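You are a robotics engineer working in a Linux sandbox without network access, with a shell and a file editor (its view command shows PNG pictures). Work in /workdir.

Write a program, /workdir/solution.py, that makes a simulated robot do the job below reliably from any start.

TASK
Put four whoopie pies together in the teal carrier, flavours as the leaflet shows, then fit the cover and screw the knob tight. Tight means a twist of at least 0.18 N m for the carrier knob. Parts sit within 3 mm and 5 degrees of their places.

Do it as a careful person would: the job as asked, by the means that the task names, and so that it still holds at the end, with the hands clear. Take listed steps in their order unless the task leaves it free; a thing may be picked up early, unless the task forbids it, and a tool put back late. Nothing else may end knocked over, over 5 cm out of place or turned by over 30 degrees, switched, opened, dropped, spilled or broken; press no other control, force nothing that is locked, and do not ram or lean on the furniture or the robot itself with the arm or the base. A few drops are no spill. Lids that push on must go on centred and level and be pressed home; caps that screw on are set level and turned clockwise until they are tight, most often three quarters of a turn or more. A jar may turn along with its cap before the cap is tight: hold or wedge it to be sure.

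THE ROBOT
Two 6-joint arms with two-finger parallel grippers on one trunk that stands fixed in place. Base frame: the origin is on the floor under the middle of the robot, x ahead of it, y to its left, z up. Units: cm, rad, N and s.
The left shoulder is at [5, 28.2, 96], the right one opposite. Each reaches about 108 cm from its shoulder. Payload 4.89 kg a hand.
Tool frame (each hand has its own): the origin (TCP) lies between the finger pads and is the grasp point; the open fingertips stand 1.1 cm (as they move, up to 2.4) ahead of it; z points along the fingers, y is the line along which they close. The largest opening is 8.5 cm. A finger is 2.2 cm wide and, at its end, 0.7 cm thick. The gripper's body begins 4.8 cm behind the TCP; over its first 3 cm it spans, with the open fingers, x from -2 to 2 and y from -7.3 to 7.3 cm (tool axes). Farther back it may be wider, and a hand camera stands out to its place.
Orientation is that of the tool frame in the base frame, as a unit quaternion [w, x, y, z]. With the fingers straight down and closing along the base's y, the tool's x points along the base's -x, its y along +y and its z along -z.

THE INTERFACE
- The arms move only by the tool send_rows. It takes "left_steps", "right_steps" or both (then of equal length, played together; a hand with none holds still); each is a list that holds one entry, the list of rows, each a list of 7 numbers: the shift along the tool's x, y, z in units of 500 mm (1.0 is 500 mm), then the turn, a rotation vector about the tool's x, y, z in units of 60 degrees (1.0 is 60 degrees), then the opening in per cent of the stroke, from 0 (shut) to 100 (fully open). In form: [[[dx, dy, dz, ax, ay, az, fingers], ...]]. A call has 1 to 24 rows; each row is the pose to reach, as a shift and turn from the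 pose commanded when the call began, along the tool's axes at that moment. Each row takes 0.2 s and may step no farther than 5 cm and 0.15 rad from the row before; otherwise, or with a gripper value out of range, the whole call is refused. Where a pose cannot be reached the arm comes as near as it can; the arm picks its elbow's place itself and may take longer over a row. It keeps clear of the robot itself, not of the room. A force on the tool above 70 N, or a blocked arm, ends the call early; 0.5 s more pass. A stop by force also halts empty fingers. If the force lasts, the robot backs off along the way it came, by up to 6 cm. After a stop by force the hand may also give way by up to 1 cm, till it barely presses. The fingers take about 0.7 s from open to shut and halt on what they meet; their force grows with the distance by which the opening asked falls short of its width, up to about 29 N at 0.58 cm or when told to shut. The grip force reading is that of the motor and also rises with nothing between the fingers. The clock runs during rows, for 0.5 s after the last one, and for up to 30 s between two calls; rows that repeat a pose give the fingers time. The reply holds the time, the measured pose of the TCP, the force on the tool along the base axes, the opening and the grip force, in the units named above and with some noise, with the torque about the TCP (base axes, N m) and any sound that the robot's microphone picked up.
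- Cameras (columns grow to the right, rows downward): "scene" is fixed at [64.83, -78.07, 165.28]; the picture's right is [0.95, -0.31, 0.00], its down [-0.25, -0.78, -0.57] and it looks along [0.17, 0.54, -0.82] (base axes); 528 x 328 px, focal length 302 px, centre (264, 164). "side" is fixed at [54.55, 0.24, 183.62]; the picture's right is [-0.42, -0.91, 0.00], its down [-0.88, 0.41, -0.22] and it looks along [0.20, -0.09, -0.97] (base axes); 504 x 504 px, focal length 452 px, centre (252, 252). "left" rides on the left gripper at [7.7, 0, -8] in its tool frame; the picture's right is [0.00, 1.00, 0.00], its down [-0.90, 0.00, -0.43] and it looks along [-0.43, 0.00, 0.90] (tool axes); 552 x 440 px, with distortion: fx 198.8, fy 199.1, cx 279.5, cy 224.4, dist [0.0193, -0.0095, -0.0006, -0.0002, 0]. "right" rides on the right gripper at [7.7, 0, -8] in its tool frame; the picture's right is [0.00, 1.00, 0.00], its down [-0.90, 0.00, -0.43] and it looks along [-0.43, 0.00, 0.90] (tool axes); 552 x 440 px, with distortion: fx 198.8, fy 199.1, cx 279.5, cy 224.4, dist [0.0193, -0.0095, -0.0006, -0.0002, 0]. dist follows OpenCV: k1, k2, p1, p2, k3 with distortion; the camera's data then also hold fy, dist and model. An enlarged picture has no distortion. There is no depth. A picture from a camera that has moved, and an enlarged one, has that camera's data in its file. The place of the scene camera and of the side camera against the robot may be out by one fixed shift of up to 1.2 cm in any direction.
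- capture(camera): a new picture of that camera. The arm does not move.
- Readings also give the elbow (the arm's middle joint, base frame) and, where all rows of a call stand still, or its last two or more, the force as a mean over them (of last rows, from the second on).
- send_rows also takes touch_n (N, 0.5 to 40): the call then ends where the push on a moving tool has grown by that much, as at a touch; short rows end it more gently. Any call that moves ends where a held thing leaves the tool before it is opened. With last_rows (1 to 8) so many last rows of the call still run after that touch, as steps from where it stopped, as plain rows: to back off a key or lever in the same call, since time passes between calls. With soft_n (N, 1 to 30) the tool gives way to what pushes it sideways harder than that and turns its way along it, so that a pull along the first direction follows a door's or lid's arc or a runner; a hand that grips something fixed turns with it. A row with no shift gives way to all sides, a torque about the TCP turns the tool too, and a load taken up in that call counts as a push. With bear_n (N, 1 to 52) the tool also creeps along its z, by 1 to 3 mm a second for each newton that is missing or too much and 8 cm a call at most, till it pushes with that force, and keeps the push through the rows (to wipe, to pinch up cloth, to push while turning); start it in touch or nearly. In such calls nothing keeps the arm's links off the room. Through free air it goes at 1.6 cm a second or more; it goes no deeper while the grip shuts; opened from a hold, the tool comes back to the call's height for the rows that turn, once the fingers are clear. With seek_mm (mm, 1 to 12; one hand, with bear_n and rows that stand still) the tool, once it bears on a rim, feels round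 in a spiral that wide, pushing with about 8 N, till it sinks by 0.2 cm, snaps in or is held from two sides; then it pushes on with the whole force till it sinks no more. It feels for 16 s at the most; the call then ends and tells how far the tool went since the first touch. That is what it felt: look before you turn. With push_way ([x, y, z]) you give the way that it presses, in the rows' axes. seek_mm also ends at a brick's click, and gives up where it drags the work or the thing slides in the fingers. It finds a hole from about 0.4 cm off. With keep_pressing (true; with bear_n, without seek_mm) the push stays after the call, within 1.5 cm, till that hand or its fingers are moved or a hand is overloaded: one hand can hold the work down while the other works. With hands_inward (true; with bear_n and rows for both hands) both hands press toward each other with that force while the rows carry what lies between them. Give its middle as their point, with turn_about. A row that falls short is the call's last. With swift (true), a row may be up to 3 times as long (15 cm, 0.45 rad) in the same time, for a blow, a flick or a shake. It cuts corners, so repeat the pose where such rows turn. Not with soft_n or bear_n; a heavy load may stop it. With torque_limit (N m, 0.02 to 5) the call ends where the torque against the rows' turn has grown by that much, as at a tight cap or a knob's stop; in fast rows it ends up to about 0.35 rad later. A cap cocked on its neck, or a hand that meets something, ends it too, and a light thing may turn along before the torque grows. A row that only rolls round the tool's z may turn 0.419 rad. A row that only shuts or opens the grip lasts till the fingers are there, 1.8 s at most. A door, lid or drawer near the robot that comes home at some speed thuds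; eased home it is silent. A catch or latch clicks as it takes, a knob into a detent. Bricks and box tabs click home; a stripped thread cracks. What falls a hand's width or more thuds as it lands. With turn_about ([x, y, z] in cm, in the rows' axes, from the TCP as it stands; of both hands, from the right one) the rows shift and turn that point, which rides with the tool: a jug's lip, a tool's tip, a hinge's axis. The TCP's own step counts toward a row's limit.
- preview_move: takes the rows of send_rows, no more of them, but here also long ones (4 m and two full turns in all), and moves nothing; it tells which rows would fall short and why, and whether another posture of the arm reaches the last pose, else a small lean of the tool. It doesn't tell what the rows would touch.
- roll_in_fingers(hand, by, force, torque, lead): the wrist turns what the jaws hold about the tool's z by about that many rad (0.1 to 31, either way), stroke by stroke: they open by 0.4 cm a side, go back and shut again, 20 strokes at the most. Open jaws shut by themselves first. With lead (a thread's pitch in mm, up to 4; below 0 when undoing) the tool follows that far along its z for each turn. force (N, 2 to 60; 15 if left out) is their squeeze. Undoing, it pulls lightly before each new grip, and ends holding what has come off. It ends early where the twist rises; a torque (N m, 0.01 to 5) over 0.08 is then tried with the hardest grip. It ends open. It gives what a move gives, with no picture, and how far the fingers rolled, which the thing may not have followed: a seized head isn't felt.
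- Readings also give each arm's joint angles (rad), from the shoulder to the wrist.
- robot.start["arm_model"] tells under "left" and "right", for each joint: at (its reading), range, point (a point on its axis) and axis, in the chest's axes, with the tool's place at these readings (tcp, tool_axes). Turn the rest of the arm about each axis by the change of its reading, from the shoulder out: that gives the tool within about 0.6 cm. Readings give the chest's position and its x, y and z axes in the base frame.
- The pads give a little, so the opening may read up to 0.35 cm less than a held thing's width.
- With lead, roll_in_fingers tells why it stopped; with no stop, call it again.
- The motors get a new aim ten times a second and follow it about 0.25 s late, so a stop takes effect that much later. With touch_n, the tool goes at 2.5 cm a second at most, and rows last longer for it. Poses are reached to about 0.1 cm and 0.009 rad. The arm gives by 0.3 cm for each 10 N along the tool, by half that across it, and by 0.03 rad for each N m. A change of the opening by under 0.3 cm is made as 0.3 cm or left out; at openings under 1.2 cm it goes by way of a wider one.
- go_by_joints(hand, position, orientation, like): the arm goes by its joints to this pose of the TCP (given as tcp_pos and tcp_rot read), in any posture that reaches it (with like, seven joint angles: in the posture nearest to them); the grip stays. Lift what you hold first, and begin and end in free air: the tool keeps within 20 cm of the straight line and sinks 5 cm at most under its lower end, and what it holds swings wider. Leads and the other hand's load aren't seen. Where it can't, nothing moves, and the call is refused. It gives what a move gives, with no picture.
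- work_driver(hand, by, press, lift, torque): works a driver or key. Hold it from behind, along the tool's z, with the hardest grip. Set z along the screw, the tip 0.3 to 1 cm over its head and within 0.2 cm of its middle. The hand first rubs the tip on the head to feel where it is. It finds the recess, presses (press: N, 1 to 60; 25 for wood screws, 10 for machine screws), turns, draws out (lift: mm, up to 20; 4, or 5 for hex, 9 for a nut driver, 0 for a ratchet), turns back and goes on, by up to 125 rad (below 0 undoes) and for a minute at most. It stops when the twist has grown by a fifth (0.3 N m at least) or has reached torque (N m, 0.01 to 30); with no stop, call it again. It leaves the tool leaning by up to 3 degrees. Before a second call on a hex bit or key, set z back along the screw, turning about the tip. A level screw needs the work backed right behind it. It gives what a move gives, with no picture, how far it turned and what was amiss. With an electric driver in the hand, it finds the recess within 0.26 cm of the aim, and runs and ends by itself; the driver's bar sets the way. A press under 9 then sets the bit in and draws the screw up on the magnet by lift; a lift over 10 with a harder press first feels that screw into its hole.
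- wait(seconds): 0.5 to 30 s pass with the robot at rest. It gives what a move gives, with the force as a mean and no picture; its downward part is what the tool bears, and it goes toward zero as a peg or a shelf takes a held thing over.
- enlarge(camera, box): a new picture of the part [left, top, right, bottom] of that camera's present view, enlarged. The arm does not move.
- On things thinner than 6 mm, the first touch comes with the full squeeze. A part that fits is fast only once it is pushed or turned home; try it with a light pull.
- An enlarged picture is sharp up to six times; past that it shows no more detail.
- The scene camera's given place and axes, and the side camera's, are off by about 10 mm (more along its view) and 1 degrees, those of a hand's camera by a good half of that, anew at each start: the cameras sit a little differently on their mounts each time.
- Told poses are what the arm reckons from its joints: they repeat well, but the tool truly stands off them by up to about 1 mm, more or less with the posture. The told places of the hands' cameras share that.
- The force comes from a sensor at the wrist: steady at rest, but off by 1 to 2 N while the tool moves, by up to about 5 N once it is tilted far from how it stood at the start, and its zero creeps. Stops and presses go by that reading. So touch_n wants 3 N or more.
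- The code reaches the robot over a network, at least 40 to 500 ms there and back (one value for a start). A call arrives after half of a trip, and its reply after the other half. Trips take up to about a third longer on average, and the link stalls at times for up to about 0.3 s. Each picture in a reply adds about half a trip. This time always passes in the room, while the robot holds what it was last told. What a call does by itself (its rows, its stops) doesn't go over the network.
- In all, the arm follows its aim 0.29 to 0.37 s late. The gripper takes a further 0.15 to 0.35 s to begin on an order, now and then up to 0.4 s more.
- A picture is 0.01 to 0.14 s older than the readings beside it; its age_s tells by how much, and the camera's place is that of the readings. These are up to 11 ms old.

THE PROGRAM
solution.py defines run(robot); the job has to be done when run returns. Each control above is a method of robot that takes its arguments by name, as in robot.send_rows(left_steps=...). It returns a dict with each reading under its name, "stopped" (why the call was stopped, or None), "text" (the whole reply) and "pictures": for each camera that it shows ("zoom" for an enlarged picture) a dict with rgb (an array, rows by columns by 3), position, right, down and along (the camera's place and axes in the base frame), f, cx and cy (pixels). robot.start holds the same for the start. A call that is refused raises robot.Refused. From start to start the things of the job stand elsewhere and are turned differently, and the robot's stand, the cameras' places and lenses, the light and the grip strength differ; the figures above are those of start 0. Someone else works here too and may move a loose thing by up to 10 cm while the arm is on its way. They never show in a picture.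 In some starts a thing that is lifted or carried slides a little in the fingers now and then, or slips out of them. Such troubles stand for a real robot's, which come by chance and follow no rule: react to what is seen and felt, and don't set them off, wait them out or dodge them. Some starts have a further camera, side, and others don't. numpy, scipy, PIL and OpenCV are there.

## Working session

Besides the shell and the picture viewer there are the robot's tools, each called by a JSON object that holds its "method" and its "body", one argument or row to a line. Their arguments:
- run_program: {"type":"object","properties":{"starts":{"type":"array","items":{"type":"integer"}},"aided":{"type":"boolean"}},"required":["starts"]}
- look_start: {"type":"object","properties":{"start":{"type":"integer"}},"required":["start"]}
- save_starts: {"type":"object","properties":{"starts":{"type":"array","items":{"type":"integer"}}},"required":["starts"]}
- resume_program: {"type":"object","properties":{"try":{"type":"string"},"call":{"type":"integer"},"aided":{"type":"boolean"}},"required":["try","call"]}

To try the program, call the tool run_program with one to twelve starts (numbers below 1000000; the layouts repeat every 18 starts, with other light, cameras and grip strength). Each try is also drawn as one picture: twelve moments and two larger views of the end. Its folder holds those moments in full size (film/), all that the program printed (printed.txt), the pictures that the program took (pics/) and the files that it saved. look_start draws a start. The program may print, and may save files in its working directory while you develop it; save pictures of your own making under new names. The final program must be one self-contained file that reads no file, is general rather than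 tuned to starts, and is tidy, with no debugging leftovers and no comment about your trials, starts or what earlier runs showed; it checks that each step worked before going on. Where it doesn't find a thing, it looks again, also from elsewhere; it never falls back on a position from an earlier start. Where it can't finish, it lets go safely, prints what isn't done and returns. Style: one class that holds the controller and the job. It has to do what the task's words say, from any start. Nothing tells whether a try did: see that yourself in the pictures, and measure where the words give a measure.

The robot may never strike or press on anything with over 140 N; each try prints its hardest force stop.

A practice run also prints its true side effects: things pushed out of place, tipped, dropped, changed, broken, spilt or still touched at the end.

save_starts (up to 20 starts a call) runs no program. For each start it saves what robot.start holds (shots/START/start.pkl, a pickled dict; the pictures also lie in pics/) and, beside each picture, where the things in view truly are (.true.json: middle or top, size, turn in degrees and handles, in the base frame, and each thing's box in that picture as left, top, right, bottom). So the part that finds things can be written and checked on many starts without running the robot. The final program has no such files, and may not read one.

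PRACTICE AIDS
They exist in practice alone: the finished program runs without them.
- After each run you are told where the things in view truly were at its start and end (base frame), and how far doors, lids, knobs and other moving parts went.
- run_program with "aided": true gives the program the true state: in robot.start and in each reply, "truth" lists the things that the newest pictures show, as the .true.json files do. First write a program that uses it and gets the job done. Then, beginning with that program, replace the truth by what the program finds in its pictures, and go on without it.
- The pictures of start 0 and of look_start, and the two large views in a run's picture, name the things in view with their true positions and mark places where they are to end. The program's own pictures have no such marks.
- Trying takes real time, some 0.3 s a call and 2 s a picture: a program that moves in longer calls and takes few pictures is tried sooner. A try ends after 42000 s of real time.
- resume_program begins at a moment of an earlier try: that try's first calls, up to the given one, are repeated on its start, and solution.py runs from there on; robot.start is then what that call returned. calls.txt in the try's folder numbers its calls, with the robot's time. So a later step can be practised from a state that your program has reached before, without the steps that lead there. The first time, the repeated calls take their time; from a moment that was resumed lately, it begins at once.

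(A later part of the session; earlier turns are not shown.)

```bash
cd /workdir && sed -n 800,1200p sol.py; cat dev.py; cat rp.py; cat ed.py; cat lg.py
```

```text
        for yaw in range(-90, 91, 5):
            rot = facing(yaw, lean)
            tcp = self.grip_point(kind, pos, rot)
            if not all(self.reaches(hand, tcp + up * UP, rot) for up in (0, self.hover_height(kind) - pos[2])):
                continue
            hull = tcp + points @ rot.T
            room = np.maximum(np.linalg.norm(hull[:, None, :2] - rows[:, :2], axis=-1) - rows[:, 2],
                              hull[:, 2:] - rows[:, 3]).min()
            tips = hull[hull[:, 2] < TRAY_RIM + 0.2]
            cost = 10 * max(0.0, 1.3 - room) + abs(yaw) / 90
            if len(tips) and len(rim):
                cost += 3 * (apart(rim[:, None], tips).min(0) < 0.4).mean()
            if room > -0.1 and cost < least:
                best, least = rot, cost
        return best

    def lean_for(self, hand, part, kind, *places):
        """The least lean with which a hand can hold a part at all of these places."""
        return next((lean for lean in range(0, 25, 4)
                     if all(self.stance(hand, kind, pos, lean, part) is not None for pos in places)), None)

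    def load_pos(self):
        tcp, rot = self.pose(self.held.hand)
        return tcp + rot @ self.held.offset

    def sight_part(self, hand, part, kind, half):
        """Look at a part from where the hand is. Returns the view if it is there and of that kind."""
        before = part.pos
        view = self.look(hand, part.pos + KINDS[kind].waist * UP, half)
        seen = [self.remember(fit, apart(fit.pos, before) < 1.8)
                for fit in self.scan(view, LAYERS + ('knob', 'cover'))]
        if not any(other is part for other in seen):
            self.forget(part)
            return None
        return view if part.kind == kind and apart(part.pos, before) < 1.0 else None

    def pick(self, hand, part, kind, lean):
        """Grip a part. False if it was not what or where it was thought to be, or was not got."""
        shape = KINDS[kind]
        rot = self.stance(hand, kind, part.pos, lean, part)
        self.gap[hand] = shape.wide
        above = at_height(part.pos, self.hover_height(kind) - (5.0 if kind == 'cover' else 0.0))
        if not self.travel(hand, self.grip_point(kind, above, rot), rot):
            return False
        view = self.sight_part(hand, part, kind, 13.0)
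        if view is None:
            return False
        self.blank_part(view, kind, part.pos)
        grid, seen, paper = self.paper_map(view, part.pos, 5.0)
        rot = self.stance(hand, kind, part.pos, lean, part, grid[seen & ~paper])
        if rot is None:
            return False
        standoff = (shape.height - shape.tips + 1.2) * UP
        tcp = self.grip_point(kind, part.pos, rot)
        if not (self.move(hand, at_height(tcp, self.pose(hand)[0][2]), rot)
                and self.lower(hand, tcp + standoff) and self.sight_part(hand, part, kind, 5.0)):
            return False
        tcp = self.grip_point(kind, part.pos, rot)
        self.move(hand, tcp + standoff, rot)
        if not self.lower(hand, tcp, step=0.25):
            touched = self.pose(hand)[0]
            if touched[2] > tcp[2] + 0.3:
                part.snags += [(*(touched + side * (shape.wide / 2 + 0.4) * rot[:, 1])[:2], 0.1,
                                touched[2] - fingertip(shape.wide)) for side in (1, -1)]
                return False
            self.move(hand, touched + 0.6 * UP)
        self.set_gap(hand, shape.shut)
        tcp, rot = self.pose(hand)
        self.forget(part)
        self.held = Record(hand=hand, kind=kind, colour=part.colour, lean=lean, source=part.pos,
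                           offset=rot.T @ (part.pos - tcp) * (1, 0, 1))
        return self.rise(hand, tcp[2] + 2.5) and self.keeps_load()

    def sight_load(self, view):
        """Measure where the held part sits in the fingers, and blank it. False if it is gone."""
        held = self.held
        guess = self.load_pos()
        fit = self.trace(view, held.kind, guess, fixed=True)
        slid = self.trace(view, held.kind, guess, spans=(1.0, 0.5, 0.25))
        if (slid and 0.3 < abs(slid.pos[2] - guess[2]) < 1.5
                and slid.quality > (fit.quality + 0.1 if fit else 0.7)):
            fit = slid
        if fit and fit.colour == held.colour:
            tcp, rot = self.pose(held.hand)
            held.offset = rot.T @ (fit.pos - tcp) * (1, 0, 1)
        elif not self.squeezes(held.hand):
            self.held, self.dropped = None, True
            return False
        self.blank_part(view, held.kind, self.load_pos())
        return True

    def keeps_load(self):
        """Whether the held part is still in the fingers, by feel or else by sight."""
        hand = self.held.hand
        return (self.state[hand + '_grip_force'] > 1.0
                or self.sight_load(self.look(hand, self.load_pos(), 4.0)))

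    def carry_over(self, pos, height):
        """Bring the held part over a place, with its underside at that height."""
        held = self.held
        rot = self.stance(held.hand, held.kind, pos, held.lean)
        if rot is None:
            return False
        tcp = at_height(pos, height) - rot @ held.offset
        return self.rise(held.hand, tcp[2]) and self.move(held.hand, tcp, rot)

    def shift_load(self, pos, **guard):
        """Move the held part to a place without turning it."""
        hand = self.held.hand
        tcp = self.pose(hand)[0] + pos - self.load_pos()
        return self.lower(hand, tcp, **guard) if guard else self.move(hand, tcp)

    def release(self):
        """Let go of the held part where it is, and draw the hand up."""
        held, pos = self.held, self.load_pos()
        self.held = None
        self.set_gap(held.hand, KINDS[held.kind].wide)
        self.rise(held.hand, max(CLEAR + 2.6, pos[2] + KINDS[held.kind].height + 6.0))
        return Record(kind=held.kind, colour=held.colour, pos=pos, sure=True, snags=[])

    def put_down(self, pos):
        """Set the held part down on a free spot, where it counts as loose again."""
        start = self.load_pos()
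        path = np.linspace(start, pos, 12)
        reach = COVER_RADIUS + 4.0 if self.held.kind == 'cover' else 12.0
        tops = [row[3] for row in self.obstacles(pos) if apart(path, [*row[:2], 0]).min() < row[2] + reach]
        height = max(tops + [min(start[2], CLEAR) - 1.0, pos[2] + 2.0]) + 1.0
        if (self.carry_over(pos, height) and self.keeps_load()
                and self.shift_load(pos + 0.8 * UP, step=0.5)):
            self.shift_load(pos + 0.03 * UP, step=0.15)
        if self.held and np.linalg.norm(self.load_pos() - pos) < 1.0:
            self.loose.append(self.release())

    def let_go(self):
        """Put the held part back where it came from, or else down on whatever lies under it."""
        if self.held:
            self.put_down(self.held.source)
        if self.held:
            self.shift_load(at_height(self.load_pos(), 0.0), step=0.5)
        if self.held:
            self.loose.append(self.release())
            self.loose[-1].sure = False

    def find_relay_spot(self, part, kind):
        """A bare spot on the tray that both hands reach."""
        middle = self.relay_spot
        if middle is None:
            middle = np.mean([other.pos for other in self.loose if other.colour in CAKES] + [part.pos], 0)
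            middle = middle + 8.0 * heading(-135.0)
        self.go_near('left', at_height(middle, 22.0), facing(0))
        view = self.look('left', at_height(middle, TRAY), 20.0)
        grid, _, paper = self.paper_map(view, middle, 20.0)
        room = cv2.distanceTransform(np.uint8(paper), cv2.DIST_L2, 5) / 4
        cost = apart(grid, self.shoulder('right')) - 6.0 * np.minimum(room, 4.8)
        for spot in grid[room > 3.3][np.argsort(cost[room > 3.3])][::15]:
            if all(apart(spot, other.pos) > 6.5 for other in self.loose) and all(
                    self.lean_for(hand, part, kind, spot) is not None for hand in SIDES):
                return spot
        return None

    def relay(self, part, kind):
        """Have the left hand bring a part within the right hand's reach. False if it cannot."""
        if self.lean_for('left', part, kind, part.pos) is None:
            return False
        self.relay_spot = spot = self.find_relay_spot(part, kind)
        lean = None if spot is None else self.lean_for('left', part, kind, part.pos, spot)
        if lean is None:
            return False
        if self.pick('left', part, kind, lean):
            self.put_down(spot)
        return True

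    def choose(self, kind, colour):
        """The loose part to use next; the table is searched again if none is known."""
        for attempt in range(4):
            parts = [part for part in self.loose if part.colour == colour and (
                part.kind == kind or colour in CAKES and not part.sure and attempt > 0)]
            if parts:
                return min(parts, key=lambda part: (part.kind != kind, not self.on_carrier(part.pos),
                                                    apart(part.pos, self.shoulder('right'))))
            if attempt < 3:
                self.survey(attempt)
        raise RuntimeError(f'no {colour} {kind} can be found')

    def recover(self):
        """After a step that went wrong: empty hands, held high, and a new look if a part fell."""
        self.let_go()
        for hand in SIDES:
            self.rise(hand)
        if self.dropped:
            self.dropped = False
            self.survey(0)

    def fetch(self, kind, colour, goal):
        """End with a part of this kind in the right hand, held so that it can be set on goal()."""
        for _ in range(10):
            part = self.choose(kind, colour)
            needed = self.lean_for('right', part, kind, goal())
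            if needed is None:
                raise RuntimeError(f'the place of the {kind} is out of reach')
            lean = self.lean_for('right', part, kind, part.pos, goal())
            welcome = 0 if kind == 'knob' else 8
            far = (lean is None or lean > max(needed, welcome)) and not self.on_carrier(part.pos)
            if not (far and self.relay(part, kind)):
                if lean is None:
                    self.forget(part)
                elif self.pick('right', part, kind, lean):
                    return
            self.recover()
        raise RuntimeError(f'the {colour} {kind} cannot be picked up')

    def line_up(self, goal, standoff):
        """Bring the held part over goal(), standoff cm above it, steering by the hand's camera."""
        kind = self.held.kind
        for _ in range(3):
            if not self.carry_over(goal(), self.hover_height(kind)):
                return False
            for height in (goal()[2] + standoff, None):
                view = self.look('right', self.carrier, 12.0)
                if not self.sight_load(view):
                    return False
                if self.track_carrier(view) is None:
                    if not self.carry_over(goal(), self.hover_height(kind)):
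                        return False
                    self.refind_carrier()
                    break
                if not self.shift_load(at_height(goal(), self.load_pos()[2])):
                    break
                if height is None:
                    return True
                if not self.shift_load(at_height(goal(), height), step=0.5):
                    break
            if not self.held:
                return False
        return False

    # --------------------------------------------------------------- the job

    def add_layer(self, index):
        """Put the next layer on one pie, and count it only if it is seen to sit right."""
        stack = self.stacks[index]
        kind = LAYERS[len(stack)]
        colour = PIES[index][2 if kind == 'filling' else 1]

        def goal():
            return self.next_seat(index) + self.trim[index]

        self.fetch(kind, colour, goal)
        if self.line_up(goal, 1.0):
            self.shift_load(goal() + 0.03 * UP, step=0.15)
        if not self.held or np.linalg.norm(self.load_pos() - goal()) > 0.8:
            self.recover()
            self.inspect()
            return
        meant = at_height(self.next_seat(index) - self.well(index), 0.0)
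        layer = Record(kind=kind, colour=colour, level=goal()[2], offset=meant)
        stack.append(layer)
        self.release()
        if self.inspect([index], self.look('right', self.carrier + DECK * UP, 12.0)):
            self.trim[index] = 0.0
        elif apart(layer.offset, meant) < 0.45:
            self.trim[index] += 0.7 * (meant - layer.offset)

    def build_pies(self):
        """All bottoms, then all fillings, then all tops, with a check of each finished layer."""
        for _ in range(30):
            index = min(range(len(PIES)), key=lambda index: len(self.stacks[index]))
            if len(self.stacks[index]) < len(LAYERS):
                self.add_layer(index)
            layers = {len(stack) for stack in self.stacks}
            if len(layers) == 1 and self.inspect() and layers == {len(LAYERS)}:
                return
        raise RuntimeError('the layers do not stay in their places')

    def fit_cover(self):
        def goal():
            return self.carrier + PLATE * UP

        for _ in range(4):
            self.fetch('cover', 'teal', goal)
            if self.line_up(goal, STUD_TOP - COVER_WALL):
                self.shift_load(goal() - 0.3 * UP, step=0.25, force=6.0)
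            if not self.held or abs(self.load_pos()[2] - PLATE) > 0.4:
                self.recover()
                continue
            part = self.release()
            view = self.view_carrier()
            rim = self.track_carrier(view)
            hub = self.trace(view, 'cover', goal())
            if rim and hub and np.linalg.norm(hub.pos - rim.pos - PLATE * UP) < 0.5:
                self.covered = True
                return
            self.loose.append(part)
        raise RuntimeError('the cover does not go home')

    def fit_knob(self):
        def goal():
            return self.carrier + KNOB_LOOSE * UP

        for _ in range(4):
            self.fetch('knob', 'white', goal)
            if self.line_up(goal, 1.2):
                self.shift_load(goal() - 0.3 * UP, step=0.15, force=4.0)
            if self.held and self.keeps_load() and np.linalg.norm(self.load_pos() - goal()) < 0.8:
                self.send('right', [np.zeros(6)] * 5, bear_n=6.0)
                if self.load_pos()[2] > KNOB_LOOSE + 0.25:
                    self.send('right', [np.zeros(6)] * 5, bear_n=8.0, seek_mm=4)
                if self.load_pos()[2] < KNOB_LOOSE + 0.25:
                    return self.tighten()
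            self.recover()
        raise RuntimeError('the knob does not find its stud')

    def tighten(self):
        """Run the knob down its thread until it resists with the twist wanted."""
        start = self.pose('right')[0][2]
        self.held = None
        for _ in range(4):
            self.state.update(self.robot.roll_in_fingers(
                hand='right', by=31.0, force=25.0, torque=TWIST, lead=THREAD_PITCH_MM))
            if 'twist' in (self.state['stopped'] or ''):
                self.tight = start - self.pose('right')[0][2] > 0.3
                break
        self.set_gap('right', KINDS['knob'].wide)
        self.rise('right', 20.0)
        if not self.tight:
            raise RuntimeError('the knob does not run down tight')

    def run(self):
        try:
            self.get_bearings()
            self.build_pies()
            self.fit_cover()
            self.fit_knob()
            print('Done: four pies are in the carrier, the cover is on and the knob is tight.')
        except (RuntimeError, self.robot.Refused) as trouble:
            missing = sum(len(LAYERS) - len(stack) for stack in self.stacks)
            print(f'Stopped: {trouble}. Not done: {missing} of the 12 pie layers'
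                  + ('' if self.covered else ', the cover') + ', the knob.')
            self.let_go()
        for hand in SIDES:
            self.park(hand)


def run(robot):
    WhoopiePieJob(robot).run()


# ======== development harness (not part of the final program) ========
import pickle as _pk, time as _time, traceback as _tb, functools as _ft
_LOG = open('log.txt', 'w')
def _r(v):
    if isinstance(v, np.ndarray): return str(np.round(v, 2).tolist()) if v.size < 8 else ('yaw%.0f lean%.0f' % (np.degrees(np.arctan2(-v[0, 1], v[1, 1])), np.degrees(np.arcsin(-v[2, 0]))) if v.shape == (3, 3) else '..')
    if isinstance(v, (float, np.floating)): return '%.2f' % v
    if isinstance(v, Record):
        if hasattr(v, 'tone'): return 'view%d' % v.n
        return '<' + ' '.join(_r(x) if k in ('kind', 'colour', 'pos') else k[0] + '=' + _r(x) for k, x in vars(v).items() if k in ('kind', 'colour', 'pos', 'quality', 'share', 'sure', 'offset', 'lean')) + '>'
    if isinstance(v, (list, tuple)): return '[' + ', '.join(_r(x) for x in v[:14]) + ']'
    return '' if callable(v) else str(v)
def _log(*a): print(*[_r(x) for x in a], file=_LOG, flush=True)
class _Tape:
    def __init__(s, robot): s.r = robot; s.start = robot.start; s.Refused = robot.Refused; s.tape = [('start', {}, {**robot.start, 'pictures': {c: {**p, 'rgb': '000_%s.png' % c} for c, p in robot.start['pictures'].items()}})]; s.n = 0; s.pics = 0
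    def __getattr__(s, name):
        def call(**kw):
            r = getattr(s.r, name)(**kw); s.n += 1; k = dict(r)
            if r.get('pictures'):
                s.pics += 1
                k['pictures'] = {c: {**p, 'rgb': s.pics} for c, p in r['pictures'].items()}
            k.pop('truth', None); s.tape.append((name, {a: (len(b[0]) if 'steps' in a else b) for a, b in kw.items()}, k))
            if (r.get('stopped') and 'left the tool' not in r['stopped']) or r.get('heard') or name == 'roll_in_fingers' or 'bear_n' in kw:
                h = 'left' if 'left_steps' in kw else 'right'
                _log('      ! call', s.n, 't', r.get('time_s'), (r.get('stopped') or '')[:90], r.get('heard') or '', r.get(h + '_tcp_pos'), 'gap', r.get(h + '_finger_gap'), r.get(h + '_grip_force'), 'F', r.get(h + '_ft_force'), 'T', r.get(h + '_torque'), r.get('fingers rolled', ''))
            return r
        return call
_depth = [0]
def _wrap(name, before=False):
    f = getattr(WhoopiePieJob, name)
    def g(s, *a, **k):
        pad = ' ' * _depth[0]; n0 = s.robot.n
        if before: _log(pad + name, *(a if name != 'inspect' else a[:1]), 't', s.state['time_s'])
        _depth[0] += 1
        try: r = f(s, *a, **k)
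        finally: _depth[0] -= 1
        extra = []
        if name == 'sight_load' and s.held: extra = [s.held.offset, s.state[s.held.hand + '_finger_gap'], s.state[s.held.hand + '_grip_force']]
        if name == 'sight_carrier' and r: extra = ['d', r.pos - s.carrier]
        if name == 'pick' and s.held: extra = [s.held.offset, s.state[a[0] + '_finger_gap'], s.state[a[0] + '_grip_force'], s.pose(a[0])[1]]
        if name == 'set_gap': extra = [s.state[a[0] + '_finger_gap'], s.state[a[0] + '_grip_force']]
        if name == 'set_gap' and s.robot.n - n0 < 5: return r
        if name == 'adjust': extra = [s.mount[a[0]][:3], np.degrees(s.mount[a[0]][3:]), s.table[a[0]]]; a = ()
        if name == 'find_wells': extra = [s.carrier_yaw]; a = ()
        if name == 'measure_layer': a = (a[0], a[2])
        if name in ('get_bearings', 'survey'): extra = ['\n   '.join(_r(p) for p in s.loose), s.paper, s.carrier]
        if name in ('pick', 'put_down'): a = ()
        if not before or r is not None or extra: _log(pad + name + ' ->', *(() if before else a), '=', r, *extra)
        return r
    setattr(WhoopiePieJob, name, g)
for _n in ('get_bearings', 'survey', 'inspect', 'add_layer', 'fit_cover', 'fit_knob', 'pick', 'put_down', 'recover', 'refind_carrier', 'tighten', 'flip'):
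    if hasattr(WhoopiePieJob, _n): _wrap(_n, True)
for _n in ('adjust', 'find_wells', 'sight_part', 'sight_load', 'sight_carrier', 'measure_layer', 'find_relay_spot', 'release', 'set_gap', 'squeezes'): _wrap(_n)
_move = WhoopiePieJob.move
def _move2(s, hand, pos, rot=None, *a, **k):
    n = s.robot.n; r = _move(s, hand, pos, rot, *a, **k)
    if not r or s.robot.n - n > 2: _log('      ~ move', hand, pos, rot, r, 'calls', s.robot.n - n, 'off', s.pose(hand)[0] - pos, s.pose(hand)[1], sys._getframe(1).f_code.co_name)
    return r
WhoopiePieJob.move = _move2
_look = WhoopiePieJob.look
def _look2(s, *a, **k):
    import copy
    snap = copy.deepcopy({k2: x for k2, x in vars(s).items() if k2 != 'robot'}); snap['state'] = {k2: x for k2, x in snap['state'].items() if k2 not in ('pictures', 'truth', 'text')}
    v = _look(s, *a, **k); v.n = s.robot.pics; _SNAPS[v.n] = (snap, a, s.robot.n, sys._getframe(1).f_code.co_name)
    if v.n > _MAXPICS: raise KeyboardInterrupt('too many pictures')
    return v
import sys
_SNAPS = {}; _MAXPICS = 230
WhoopiePieJob.look = _look2
def _score(tape, job):
    T = {}
    for cam in ('scene', 'side'):
        try:
            for t in tape.r.capture(camera=cam).get('truth') or []: T[t['name'], tuple(t['centre'])] = t
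        except Exception: pass
    T = list(T.values()); car = [t for t in T if t['name'] == 'pie carrier']
    if not car: return
    c = np.array(car[0]['centre']); yaw = (car[0]['yaw'] + 45) % 90 - 45
    _log('TRUTH carrier', c, yaw, 'mine', job.carrier, job.carrier_yaw)
    for t in sorted(T, key=lambda t: t['centre'][2]):
        if any(w in t['name'] for w in ('cap', 'filling', 'knob', 'cover')) and 'tray' not in t['name']:
            p = np.array(t['centre']); ws = [c + 6 * heading(yaw + b) for b, _, _ in PIES] + [c]; i = int(np.argmin([apart(p, w) for w in ws]))
            _log('TRUTH', t['name'][:14], 'well', i, (p - ws[i])[:2], 'foot', t['foot_top_z'][0], 'tilt', t['tilt'])
def run(robot):
    tape = _Tape(robot); t0 = _time.time(); job = WhoopiePieJob(tape)
    try: job.run()
    except BaseException: _log(_tb.format_exc()); print('CRASH', _tb.format_exc()[-300:])
    _log('END t', job.state['time_s'], 'calls', tape.n, 'pics', tape.pics, 'real', _time.time() - t0)
    _pk.dump(_SNAPS, open('snaps.pkl', 'wb'))
    if getattr(robot, 'replay', False) is not True:
        _pk.dump(tape.tape, open('tape.pkl', 'wb'))
        if robot.start.get('truth'): _score(tape, job)
"""replay helpers"""
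import pickle, cv2, numpy as np, os, sys, copy, functools, importlib
sys.path.insert(0,'/workdir')
@functools.lru_cache(3)
def tape(run): return run,pickle.load(open(f'/workdir/runs/{run}/tape.pkl','rb'))
@functools.lru_cache(3)
def snaps(run): return pickle.load(open(f'/workdir/runs/{run}/snaps.pkl','rb'))
def unpack(run,r):
    r=dict(r)
    if r.get('pictures'): r['pictures']={c:{**p,'rgb':cv2.imread(f'/workdir/runs/{run}/pics/'+p['rgb'] if isinstance(p['rgb'],str) else zooms(run)[p['rgb']-1])[...,::-1].copy()} for c,p in r['pictures'].items()}
    return r
class Fake:
    replay=True
    class Refused(Exception): pass
    def __init__(s,T,i=0): s.run,s.T=T; s.i=i; s.start=unpack(s.run,s.T[0][2])
    def __getattr__(s,name):
        def call(**kw):
            s.i+=1; assert s.T[s.i][0]==name,(s.i,name,s.T[s.i][0]); return unpack(s.run,s.T[s.i][2])
        return call
@functools.lru_cache(9)
def zooms(run):
    import glob
    return sorted(glob.glob(f'/workdir/runs/{run}/pics/*_zoom.png'),key=lambda f:int(os.path.basename(f).split('_')[0]))
def crop(im,v,g,half=5,size=400):
    import sol
    c=sol.project(v,np.array(g,float)).astype(int); r=int(half*v.f/np.linalg.norm(v.pos-g))
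    im=cv2.copyMakeBorder(im,900,900,900,900,0)[c[1]+900-r:c[1]+900+r,c[0]+900-r:c[0]+900+r]
    im=cv2.resize(im,(size,size),interpolation=cv2.INTER_CUBIC); cv2.putText(im,str(v.n),(3,14),0,.5,(0,255,255),1)
    return im
class One:
    def __init__(s,run,n):
        import json
        f=zooms(run)[n-1][:-4]; s.p={k:np.array(v) if isinstance(v,list) else v for k,v in json.load(open(f+'.json')).items()}
        s.p['rgb']=cv2.imread(f+'.png')[...,::-1].copy()
    def enlarge(s,**k): return {'pictures':{'zoom':s.p}}
def at(run,n):
    """job (current sol.py) and view number n of a run"""
    import sol
    snap,a,call,who=snaps(run)[n]
    job=sol.WhoopiePieJob.__new__(sol.WhoopiePieJob); vars(job).update(copy.deepcopy(snap)); job.robot=One(run,n)
    v=job.look(*a); v.n=n; v.who=who
    return job,v
def show(job,v,fits=(),extra=(),gain=True):
    import sol
    im=v.rgb[...,::-1]; im=np.clip((im/np.percentile(im,99))**.7*255,0,255).astype(np.uint8).copy()
    im[(v.free<.5)&(cv2.dilate(v.free,np.ones((3,3)))>.5)]=(255,0,255)
    for f in fits:
        if f is None: continue
        for prof in sol.KINDS[f.kind].outlines[:1]:
            e=getattr(f,'edge',None) or job.edges(v,prof,f.pos,.2)
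            if e is None: continue
            res=sol.apart(sol.unproject(v,e.pixels,f.pos[2]+e.rings[:,1]),f.pos)-e.rings[:,0]
            for p,r in zip(e.pixels,res): cv2.circle(im,tuple(np.round(p).astype(int)),1,(0,255,0) if abs(r)<.1 else (0,0,255),-1)
        p=sol.project(v,f.pos+[0,0,sol.KINDS[f.kind].waist]).astype(int)
        cv2.putText(im,'%s %.2f z%.1f'%(f.kind[:3],getattr(f,'quality',0),f.pos[2]),(p[0]-40,p[1]),0,.4,(0,255,255),1)
    for P in extra:
        for p in sol.project(v,np.atleast_2d(P)): cv2.circle(im,tuple(np.round(p).astype(int)),1,(255,255,0),-1)
    cv2.putText(im,str(v.n),(3,14),0,.5,(0,255,255),1)
    return im
def sheet(ims,cols=3,out='/workdir/v/a.png',sc=1):
    ims=[cv2.resize(i,None,fx=sc,fy=sc,interpolation=cv2.INTER_AREA) for i in ims] if sc!=1 else ims
    H=max(i.shape[0] for i in ims); W=max(i.shape[1] for i in ims)
    o=np.zeros((H*((len(ims)+cols-1)//cols),W*cols,3),np.uint8)
    for j,i in enumerate(ims): o[j//cols*H:j//cols*H+i.shape[0],j%cols*W:j%cols*W+i.shape[1]]=i
    cv2.imwrite(out,o)
if __name__=='__main__':
    run=sys.argv[1]; src=open(f'/workdir/runs/{run}/solution.py').read().split('# ======== development')[0]+open('/workdir/dev.py').read()
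    os.makedirs('/tmp/rp',exist_ok=True); os.chdir('/tmp/rp'); g={'__name__':'x'}; exec(src,g)
    if len(sys.argv)>2: g['_MAXPICS']=int(sys.argv[2])
    g['run'](Fake(tape(run))); os.system(f'cp snaps.pkl /workdir/runs/{run}/; cp log.txt /workdir/runs/{run}/log2.txt')
s=open('/workdir/sol.py').read()
def rep(a,b,n=1):
    global s
    assert s.count(a)==n,(s.count(a),a)
    s=s.replace(a,b)
def between(a,b,new):
    global s
    i=s.index(a); j=s.index(b,i)
    s=s[:i]+new+s[j:]
def save(): open('/workdir/sol.py','w').write(s)
import sys,re
# lg.py RUN [t0] [t1]: compact log
A=[a for a in sys.argv if a[0]!="-"]; sys.argv=A+["-t"]*("-t" in sys.argv); sys.argv,F=A,sys.argv
run=sys.argv[1]; t0=float(sys.argv[2]) if len(sys.argv)>2 else 0; t1=float(sys.argv[3]) if len(sys.argv)>3 else 1e9
t=0; out=[]
for l in open(f'/workdir/runs/{run}/log.txt'):
    m=re.search(r' t (\d+\.\d+)',l)
    if m: t=float(m.group(1))
    if l.startswith("TRUTH") and "-t" not in F: continue
    if not t0<=t<=t1 or 'sight_carrier' in l and 'None' not in l and not re.search(r'd \[.*(0\.[2-9]|[1-9]\.)\d*,',l): continue
    l=l.rstrip()
    for a,b in (('sight_part -> ','sp '),('sight_load -> ','sl '),('measure_layer -> ','ml '),('s=True','S'),('s=False','U'),('chocolate','choc'),('red velvet','red'),('strawberry','straw'),('filling','fil'),('bottom','bot'),('view','v'),(' = None [',' ['),('right','R'),('left','L'),(', ',','),('.00',''),(',0.0]',']'),('inspect -> = ','=> '),('release -> = ','rel '),('pick -> = ','=> ')): l=l.replace(a,b)
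    if re.match(r'\s*(sp|sl|ml|=>|rel) ',l) and out and len(out[-1])<330: out[-1]+=' | '+l.strip()
    else: out.append(l)
print('\n'.join(out))
```

```bash
cd /workdir && ls runs | tail -20; python3 lg.py 018_start15 | tail -50 | cut -c1-420; echo; python3 lg.py 018_start7 | tail -40 | cut -c1-400
```

```text
015_start4
015_start5
015_start6
015_start7
015_start8
016_start2
016_start4
016_start6
016_start7
016_start8
017_start2
017_start4
017_start6
017_start7
017_start8
018_start15
018_start2
018_start6
018_start7
019_start7
get_bearings t 0
 adjust -> = 0.03 [0.41,0.09,-0.58] [-0.77,0.6,-0.04] 74.03
 adjust -> = 0.03 [0.4,0.09,-0.56] [-0.76,0.63,-0.01] 74
 find_wells -> = None -0.98
 adjust -> = 0.03 [0.23,-0.46,-1.26] [-0.07,0.38,-0.09] 74.17
 adjust -> = 0.03 [0.23,-0.47,-1.25] [-0.07,0.39,-0.09] 74.17
get_bearings -> = None <white U fil [80.69,-31.04,0.4]>
   <straw U fil [72.19,-31.21,0.4]>
   <mint U fil [63.84,-31.38,0.4]>
   <white U fil [64.02,-39.35,0.4]>
   <teal U cover [77.97,-47.38,0.4]>
   <red U bot [73.15,5.28,0.4]>
   <choc U bot [81.71,6.31,0.4]>
   <vanilla U top [90.31,7.33,0.4]>
   <choc U top [71.14,22.39,0.4]>
   <vanilla U bot [72.15,13.83,0.4]>
   <choc U bot [79.68,23.41,0.4]>
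   <choc U top [80.72,14.86,0.4]>
   <white U knob [88.18,24.35,0.4]>
   <red U top [89.29,15.86,0.4]> {'R': np.float32(0.10878447),'L': np.float32(0.13566978)} [81.76,-13.5]
add_layer 0 t 79
 pick R <red U bot [73.15,5.28,0.4]> bot 0 t 79 | sp R <red S bot [73.15,5.13,0.4]> bot 13 = v21 | sp R <red S bot [73.17,5.14,0.4]> bot 5 = v22 | sl v23 = True [0.04,-0.0,2.99] 5.04 0.70 | => True [0.04,-0.0,2.99] 5.04 0.70 yaw-0 lean-0 | sl v24 = True [0.06,-0.0,2.99] 5.04 0.60 | sl v25 = True [0.04,-0.0,2.99] 5.04 1 | rel <bot red [77.43,-17.53,1.41] S>
 inspect [0] t 138.70 | ml v26 0 = [-0.03,0.06] | => True
add_layer 1 t 138.70
 pick R <vanilla U bot [72.12,13.66,0.4]> bot 0 t 138.70 | sp R <vanilla S bot [72.13,13.69,0.4]> bot 13 = v27 | sp R <vanilla S bot [72.13,13.7,0.4]> bot 5 = v28 | => True [-0.01,0.0,2.98] 5.07 1.20 yaw-0 lean0 | sl v29 = True [-0.01,-0.0,2.98] 5.07 1.40 | sl v30 = True [-0.01,-0.0,2.98] 5.07 0.50 | rel <bot vanilla [86.04,-9.36,1.39] S>
 inspect [1] t 185.40 | ml v31 1 = [-0.05,-0.1] | => True
add_layer 2 t 185.40
 pick R <choc U bot [81.7,6.16,0.4]> bot 0 t 185.40 | sp R <choc S bot [81.67,6.16,0.4]> bot 13 = v32 | sp R <choc S bot [81.67,6.16,0.4]> bot 5 = None | => False
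 recover t 195.10
 find_relay_spot -> <choc U bot [79.63,23.18,0.4]> bot = [72.56,12.53,0.4]
 pick L <choc U bot [79.63,23.18,0.4]> bot 0 t 205.80 | sp L <choc S bot [79.68,23.4,0.4]> bot 13 = v35 | sp L <choc S bot [79.65,23.39,0.4]> bot 5 = v36 | => True [-0.01,0.0,2.99] 5.07 1.40 yaw-0 lean0
 put_down [72.56,12.53,0.4] t 225.40 | rel <bot choc [72.57,12.5,0.48] S>
 recover t 239.60
 pick R <bot choc [72.57,12.5,0.48] S> bot 0 t 239.60 | sp R <bot choc [72.54,12.42,0.4] S> bot 13 = v37 | sp R <bot choc [72.55,12.42,0.4] S> bot 5 = v38 | => True [0.01,-0.0,3.0] 5.04 1.10 yaw-30 lean-0 | sl v39 = True [-0.02,0.0,3.0] 5.04 1.40 | sl v40 = True [-0.01,-0.0,3.0] 5.04 1.10 | rel <bot choc [85.93,-17.78,1.42] S>
 inspect [2] t 287.50 | ml v41 2 = [-0.04,-0.02] | => True
add_layer 3 t 287.50
 pick R <choc U bot [73.87,4.99,0.4]> bot 0 t 287.50 | sp R <choc S bot [73.87,5.0,0.4]> bot 13 = v42 | sp R <choc S bot [73.88,5.02,0.4]> bot 5 = v43 | => True [-0.09,0.0,2.98] 5.07 1.30 yaw0 lean-0 | sl v44 = True [-0.06,-0.0,2.98] 5.07 1.20 | sl v45 = True [-0.05,-0.0,2.98] 5.07 1.70 | rel <bot choc [77.53,-9.22,1.4] S>
 inspect [3] t 330.50 | ml v46 3 = [-0.07,-0.1] | => True
inspect t 330.50 | ml v47 0 = [-0.01,0.07] | ml v47 1 = [-0.05,-0.09] | ml v47 2 = [-0.04,-0.02] | ml v47 3 = [-0.06,-0.1] | => True
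add_layer 0 t 332.80
 pick R <white U fil [64.02,-39.35,0.4]> fil 0 t 332.80 | sp R <white S fil [64.06,-39.37,0.4]> fil 13 = v48 | sp R <white S fil [64.11,-39.31,0.4]> fil 5 = v49 | => True [0.07,-0.0,2.43] 4.63 1.10 yaw0 lean0 | sl v50 = True [0.1,-0.0,2.43] 4.63 1.30 | sl v51 = True [0.14,-0.0,2.44] 4.63 1 | rel <fil white [77.41,-17.55,3.21] S>
 inspect [0] t 377.30 | ml v52 0 = [-0.05,0.06] | => True
add_layer 1 t 377.30
 pick R <straw U fil [72.19,-31.21,0.4]> fil 0 t 377.30 | sp R <straw S fil [72.2,-31.17,0.4]> fil 13 = v53 | sp R <straw S fil [72.2,-31.19,0.4]> fil 5 = v54
  set_gap -> R 4.55 = None 4.63 0.50 | => True [-0.0,0.0,2.42] 4.63 1.20 yaw-30 lean-0 | sl v55 = True [-0.04,-0.0,2.42] 4.63 0.40 | sl v56 = True [-0.02,-0.0,2.43] 4.63 1 | rel <fil straw [86.05,-9.36,3.21] S>
 inspect [1] t 422.80 | ml v57 1 = [-0.06,-0.11] | => True
add_layer 2 t 422.80
END t 426.50 calls 220 pics 57 real 465.63

 inspect [0] t 587.60 | ml v81 0 = [-0.01,0.02] | => True
add_layer 1 t 587.60
 find_relay_spot -> <vanilla U top [89.07,7.91,0.4]> top = [72.22,5.36,0.4]
 pick L <vanilla U top [89.07,7.91,0.4]> top 0 t 596.90 | sp L <vanilla S top [89.04,7.93,0.4]> top 13 = v83 | sp L <vanilla S top [89.08,7.98,0.4]> top 5 = v84 | => True [0.0,-0.0,2.3] 4.99 1.40 yaw0 lean-0
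 put_down [72.22,5.36,0.4] t 618.40 | rel <top vanilla [72.27,5.35,0.49] S>
 recover t 632.60
 pick R <top vanilla [72.27,5.35,0.49] S> top 0 t 632.60 | sp R <top vanilla [72.23,5.37,0.4] S> top 13 = v85 | sp R <top vanilla [72.25,5.38,0.4] S> top 5 = v86 | sl v87 = True [-0.01,0.0,2.27] 4.93 0.90 | => True [-0.01,0.0,2.27] 4.93 0.90 yaw-0 lean0 | sl v88 = True [0.08,-0.0,2.27] 4.93 1.60 | sl v89 = True [0.0,0.0,2.27] 4.93 1.20
 rel <top vanilla [85.31,-12.99,4.55] S>
 inspect [1] t 678.10 | ml v90 1 = [-0.09,-0.06] | => True
add_layer 2 t 678.10
 pick R <choc U top [68.93,21.82,0.4]> top 0 t 678.10 | sp R <choc S top [68.96,21.79,0.4]> top 13 = v91 | sp R <choc S top [68.99,21.79,0.4]> top 5 = v92 | => True [0.02,0.0,2.19] 5.05 1.20 yaw0 lean-0 | sl v93 = True [-0.1,-0.0,2.19] 5.05 1.70 | sl v94 = True [-0.06,-0.0,2.19] 5.05 1.70 | rel <top choc [84.52,-21.35,4.55] S>
 inspect [2] t 724.80 | ml v95 2 = [-0.08,0.05] | => True
add_layer 3 t 724.80
 survey 0 t 724.80
  inspect t 724.80 | ml v96 0 = [-0.06,0.03] | ml v96 1 = [-0.1,-0.03] | ml v96 2 = [-0.06,0.07] | ml v96 3 = [-0.1,0.02] | => True
 survey -> = None <teal U cover [82.02,-51.79,0.4]>
   <choc U top [79.0,14.82,0.4]>
   <white U knob [85.86,24.79,0.4]> {'R': np.float32(0.17404655),'L': np.float32(0.18009543)} [80.74,-16.72]
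 pick R <choc U top [79.0,14.82,0.4]> top 8 t 752.10 | sp R <choc S top [78.99,14.91,0.4]> top 13 = v103 | sp R <choc S top [79.03,14.92,0.4]> top 5 = v104 | sl v105 = True [0.11,0.0,2.39] 5.05 0.80 | => True [0.11,0.0,2.39] 5.05 0.80 yaw-0 lean8 | sl v106 = True [0.12,0.0,2.39] 5.05 1.20 | sl v107 = True [0.13,0.0,2.39] 5.05 0.70
 rel <top choc [77.0,-12.07,4.54] S>
 inspect [3] t 800.50 | ml v108 3 = [-0.02,0.03] | => True
inspect t 800.50 | ml v109 0 = [-0.06,0.03] | ml v109 1 = [-0.1,-0.03] | ml v109 2 = [-0.07,0.07] | ml v109 3 = [-0.06,0.03] | => True
fit_cover t 803
 pick R <teal U cover [82.02,-51.79,0.4]> cover 0 t 803 | sp R <teal S cover [82.05,-51.78,0.4]> cover 13 = v110 | sp R <teal S cover [82.07,-51.77,0.4]> cover 5 = v111 | => True [0.05,0.0,8.87] 3.81 37.70 yaw-0 lean0 | sl v112 = True [0.08,0.0,8.87] 3.81 38.30 | sl v113 = True [0.0,0.0,8.87] 3.81 38.10
      ! call 448 t 839.10 stopped in row 17 (R hand): the force on the tool changed by as much as was asked; the  [80.82,-16.63,83.57] gap 3.81 38 F [-1.60,-0.50,0.90] T [0.05,-0.16,0.01]
      ~ move R [80.78,-16.69,9.17] None False calls 1 off [0.04,0.06,0.3] yaw-5 lean0 lower | rel <cover teal [80.82,-16.68,0.6] S>
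fit_knob t 845.90
 find_relay_spot -> <white U knob [85.81,24.97,0.4]> knob = [72.22,5.36,0.4]
 pick L <white U knob [85.81,24.97,0.4]> knob 0 t 853.90 | sp L <white S knob [85.85,24.88,0.4]> knob 13 = v116 | sp L <white S knob [85.86,24.87,0.4]> knob 5 = v117 | => True [0.01,0.0,3.99] 3.32 21.80 yaw-0 lean0
 put_down [72.22,5.36,0.4] t 875.30 | rel <knob white [72.22,5.39,0.47] S>
 recover t 889.40
 pick R <knob white [72.22,5.39,0.47] S> knob 0 t 889.40 | sp R <knob white [72.21,5.36,0.4] S> knob 13 = v118 | sp R <knob white [72.23,5.37,0.4] S> knob 5 = v119 | => True [-0.04,0.0,4.01] 3.29 24.70 yaw-0 lean0 | sl v120 = True [0.02,-0.0,4.01] 3.29 24.60 | sl v121 = True [-0.03,-0.0,4.01] 3.29 24.90
      ! call 493 t 927.30 stopped in row 10 (R hand): the force on the tool changed by as much as was asked; the  [80.73,-16.70,87.22] gap 3.29 25.20 F [-1,-0.30,0.70] T [0.04,-0.11,0.01]
      ~ move R [80.71,-16.73,12.81] None False calls 1 off [0.02,0.03,0.31] yaw0 lean0 lower
      ! call 494 t 929.20   [80.73,-16.70,87.21] gap 3.29 25.10 F [-2.40,-0.50,6.20] T [0.02,-0.10,0.01]
 tighten t 929.20
      ! call 495 t 1001.50   [80.76,-16.69,87.02] gap 4.87 0.10 F [-1.20,-0.70,0.20] T [0.13,-0.16,-0.01] 18.15
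      ! call 496 t 1071.10   [80.71,-16.67,86.95] gap 4.87 0 F [-1.20,0.10,0.20] T [-0.01,-0.15,0.01] 15.71
      ! call 497 t 1110.30 the twist at the wrist rose to the torque asked for  [80.73,-16.67,86.81] gap 4.87 0.10 F [-1.30,-0.40,0.70] T [0.06,-0.20,-0.01] 3.91
END t 1117.90 calls 501 pics 121 real 1309.45
```

```bash
cd /workdir; cat e12.py | tail -50
```

```text
def run(robot):
    def tr(r):
        T = {t['name']: t for t in robot.capture(camera='scene').get('truth') or []}
        print(r.get('time_s'), r.get('right_tcp_pos'), r.get('right_torque'), r.get('fingers rolled'), r.get('strokes'), r.get('stopped'), r.get('heard'), [(k[-7:], T[k]['yaw'], T[k]['foot_top_z'][0], T[k]['centre'][:2]) for k in ('pie carrier', 'carrier cover', 'carrier knob') if k in T])
        return T
    T = tr(robot.start); print(T.get('carrier knob'))
    for k in range(8):
        r = robot.roll_in_fingers(hand='right', by=31.0 if k == 0 else 2.0 if k < 7 else 1.0, force=25.0, torque=0.3, lead=1.25); T = tr(r)
        if k > 2 and r['stopped'] and last: break
        last = r['stopped']
    print(T.get('carrier knob'))
```

```bash
cd /workdir && grep -l torque_limit e*.py; grep -n -B6 -A12 torque_limit $(grep -l torque_limit e*.py | tail -1) | head -70; for d in runs/*; do if grep -q torque_limit $d/solution.py 2>/dev/null; then echo $d; tail -25 $d/printed.txt | cut -c1-260; fi; done | tail -70; cat runs/019_start7/printed.txt | cut -c1-400
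```

```text
e6.py
4-    def rep(tag):
5-        k = x.things('knob')[0]; c = x.things('pie carrier')[0]; l = x.last
6-        print(tag, l['time_s'], l['right_tcp_pos'], 'j6', l['right_joint angles'][6], 'gap', l['right_finger_gap'], l['right_grip_force'], 'F', l['right_ft_force'], 'T', l['right_torque'], '| knob', k['centre'], k['yaw'], k['tilt'], 'car', c['centre'][:2], c['yaw'])
7-    rep('start')
8-    r = x.took(robot.send_rows(right_steps=[[[0, 0, 0, 0, 0, 0, 0]] * 8], bear_n=6)); rep('bear'); print(r['text'].split('chest axes')[1][55:])
9-    for i in range(3):
10:        r = x.took(robot.send_rows(right_steps=[[[0, 0, 0, 0, 0, 0.12 * k, 0] for k in range(1, 7)]], bear_n=6, torque_limit=0.25)); rep('turn'); print(r['stopped'])
11-    for i in range(10):
12-        r = x.took(robot.roll_in_fingers(hand=h, by=6.0, force=25, torque=0.25, lead=1.25)); rep('roll'); print(r['stopped'], r['text'].split('chest axes')[1][55:], r['text'][:r['text'].find('time_s')])
13-        if x.things('knob')[0]['centre'][2] < 83.95: break
14-    x.pic(h, 'w0', [140, 110, 420, 330])
runs/009_start12
turn 63.0 [76.72, -15.0, 86.99] j6 0.937 gap 3.27 31.9 F [-0.6, 0.3, 3.6] T [-0.21, -0.01, 0.03] | knob [76.8, -15.0, 84.6] -118.0 0 car [76.8, -15.0] -87.0
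None
turn 64.9 [76.78, -14.99, 86.97] j6 1.698 gap 3.27 31.8 F [1.2, 1.5, 5.8] T [-0.06, -0.04, 0.05] | knob [76.8, -15.0, 84.6] -161.0 0 car [76.8, -15.0] -87.0
None
turn 66.8 [76.85, -15.0, 86.97] j6 2.447 gap 3.27 31.4 F [0.9, 1.2, 6.8] T [-0.04, 0.02, 0.03] | knob [76.7, -15.0, 84.6] 156.0 0 car [76.7, -15.0] -87.0
None
roll 96.1 [76.79, -15.09, 86.9] j6 2.164 gap 4.89 0.1 F [-0.8, -0.3, -0.3] T [0.05, -0.1, 0.0] | knob [76.7, -15.0, 84.5] 172.0 0 car [76.7, -15.0] -87.0
None ingers rolled: 6.004
strokes: 3 
roll 126.3 [76.79, -15.09, 86.85] j6 1.878 gap 4.89 0.0 F [0.2, 0.5, -0.3] T [-0.06, 0.03, 0.0] | knob [76.7, -15.0, 84.3] -171.0 0 car [76.7, -15.0] -87.0
None ingers rolled: 6.004
strokes: 3 
roll 156.3 [76.76, -15.06, 86.82] j6 1.593 gap 4.89 0.0 F [-0.1, -0.1, 1.0] T [0.01, 0.0, 0.0] | knob [76.7, -15.0, 84.2] -155.0 0 car [76.7, -15.0] -87.0
None ingers rolled: 6.004
strokes: 3 
roll 186.8 [76.75, -15.06, 86.79] j6 1.309 gap 4.89 0.1 F [0.1, 0.0, 0.0] T [-0.01, 0.01, 0.01] | knob [76.7, -15.0, 84.1] -139.0 0 car [76.7, -15.0] -87.0
None ingers rolled: 6.004
strokes: 3 
roll 217.6 [76.75, -15.07, 86.74] j6 1.028 gap 4.89 0.1 F [-0.2, 0.5, -0.3] T [-0.09, -0.03, -0.02] | knob [76.7, -15.0, 84.0] -123.0 0 car [76.7, -15.0] -87.0
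None ingers rolled: 6.004
strokes: 3 
roll 258.6 [76.73, -15.08, 86.66] j6 0.656 gap 4.89 0.0 F [0.5, -0.1, 0.0] T [0.01, 0.08, -0.01] | knob [76.7, -15.0, 83.9] -103.0 0 car [76.7, -15.0] -87.0
the twist at the wrist rose to the torque asked for ingers rolled: 5.061
strokes: 5
stopped: the twist at the wrist rose to the torque asked for 
1001.5 [80.75, -16.68, 87.04] [0.13, -0.16, -0.01] 18.151 7 None None [('carrier', -96.0, 74.0, [80.7, -16.7]), ('r cover', -96.0, 74.6, [80.7, -16.6]), ('er knob', -35.0, 82.8, [80.7, -16.7])]
{'name': 'carrier knob', 'centre': [80.7, -16.7, 84.3], 'size': [3.4, 3.4, 3.0], 'yaw': -35.0, 'tilt': 0, 'foot_top_z': [82.8, 85.8]}
1072.3 [80.69, -16.7, 86.86] [0.03, -0.17, 0.02] 15.708 6 None None [('carrier', -96.0, 74.0, [80.7, -16.7]), ('r cover', -96.0, 74.6, [80.7, -16.6]), ('er knob', 146.0, 82.5, [80.7, -16.7])]
1097.5 [80.7, -16.7, 86.83] [0.02, -0.16, 0.01] 2.007 2 None None [('carrier', -96.0, 74.0, [80.7, -16.7]), ('r cover', -96.0, 74.6, [80.7, -16.6]), ('er knob', 32.0, 82.4, [80.7, -16.7])]
1123.0 [80.7, -16.73, 86.78] [0.07, -0.17, 0.0] 2.007 2 None None [('carrier', -96.0, 74.0, [80.7, -16.6]), ('r cover', -96.0, 74.6, [80.7, -16.6]), ('er knob', -82.0, 82.4, [80.7, -16.6])]
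1145.1 [80.71, -16.72, 86.78] [0.01, -0.24, -0.01] 0.0 2 the twist at the wrist rose to the torque asked for None [('carrier', -96.0, 74.0, [80.7, -16.7]), ('r cover', -96.0, 74.6, [80.7, -16.6]), ('er knob', -87.0, 82.4, [80.7, -16.7])]
1159.0 [80.7, -16.71, 86.8] [0.1, -0.24, -0.01] 0.0 2 the twist at the wrist rose to the torque asked for None [('carrier', -96.0, 74.0, [80.7, -16.7]), ('r cover', -96.0, 74.6, [80.7, -16.6]), ('er knob', -89.0, 82.4, [80.7, -16.7])]
{'name': 'carrier knob', 'centre': [80.7, -16.7, 83.9], 'size': [3.4, 3.4, 3.0], 'yaw': -89.0, 'tilt': 0, 'foot_top_z': [82.4, 85.4]}
```

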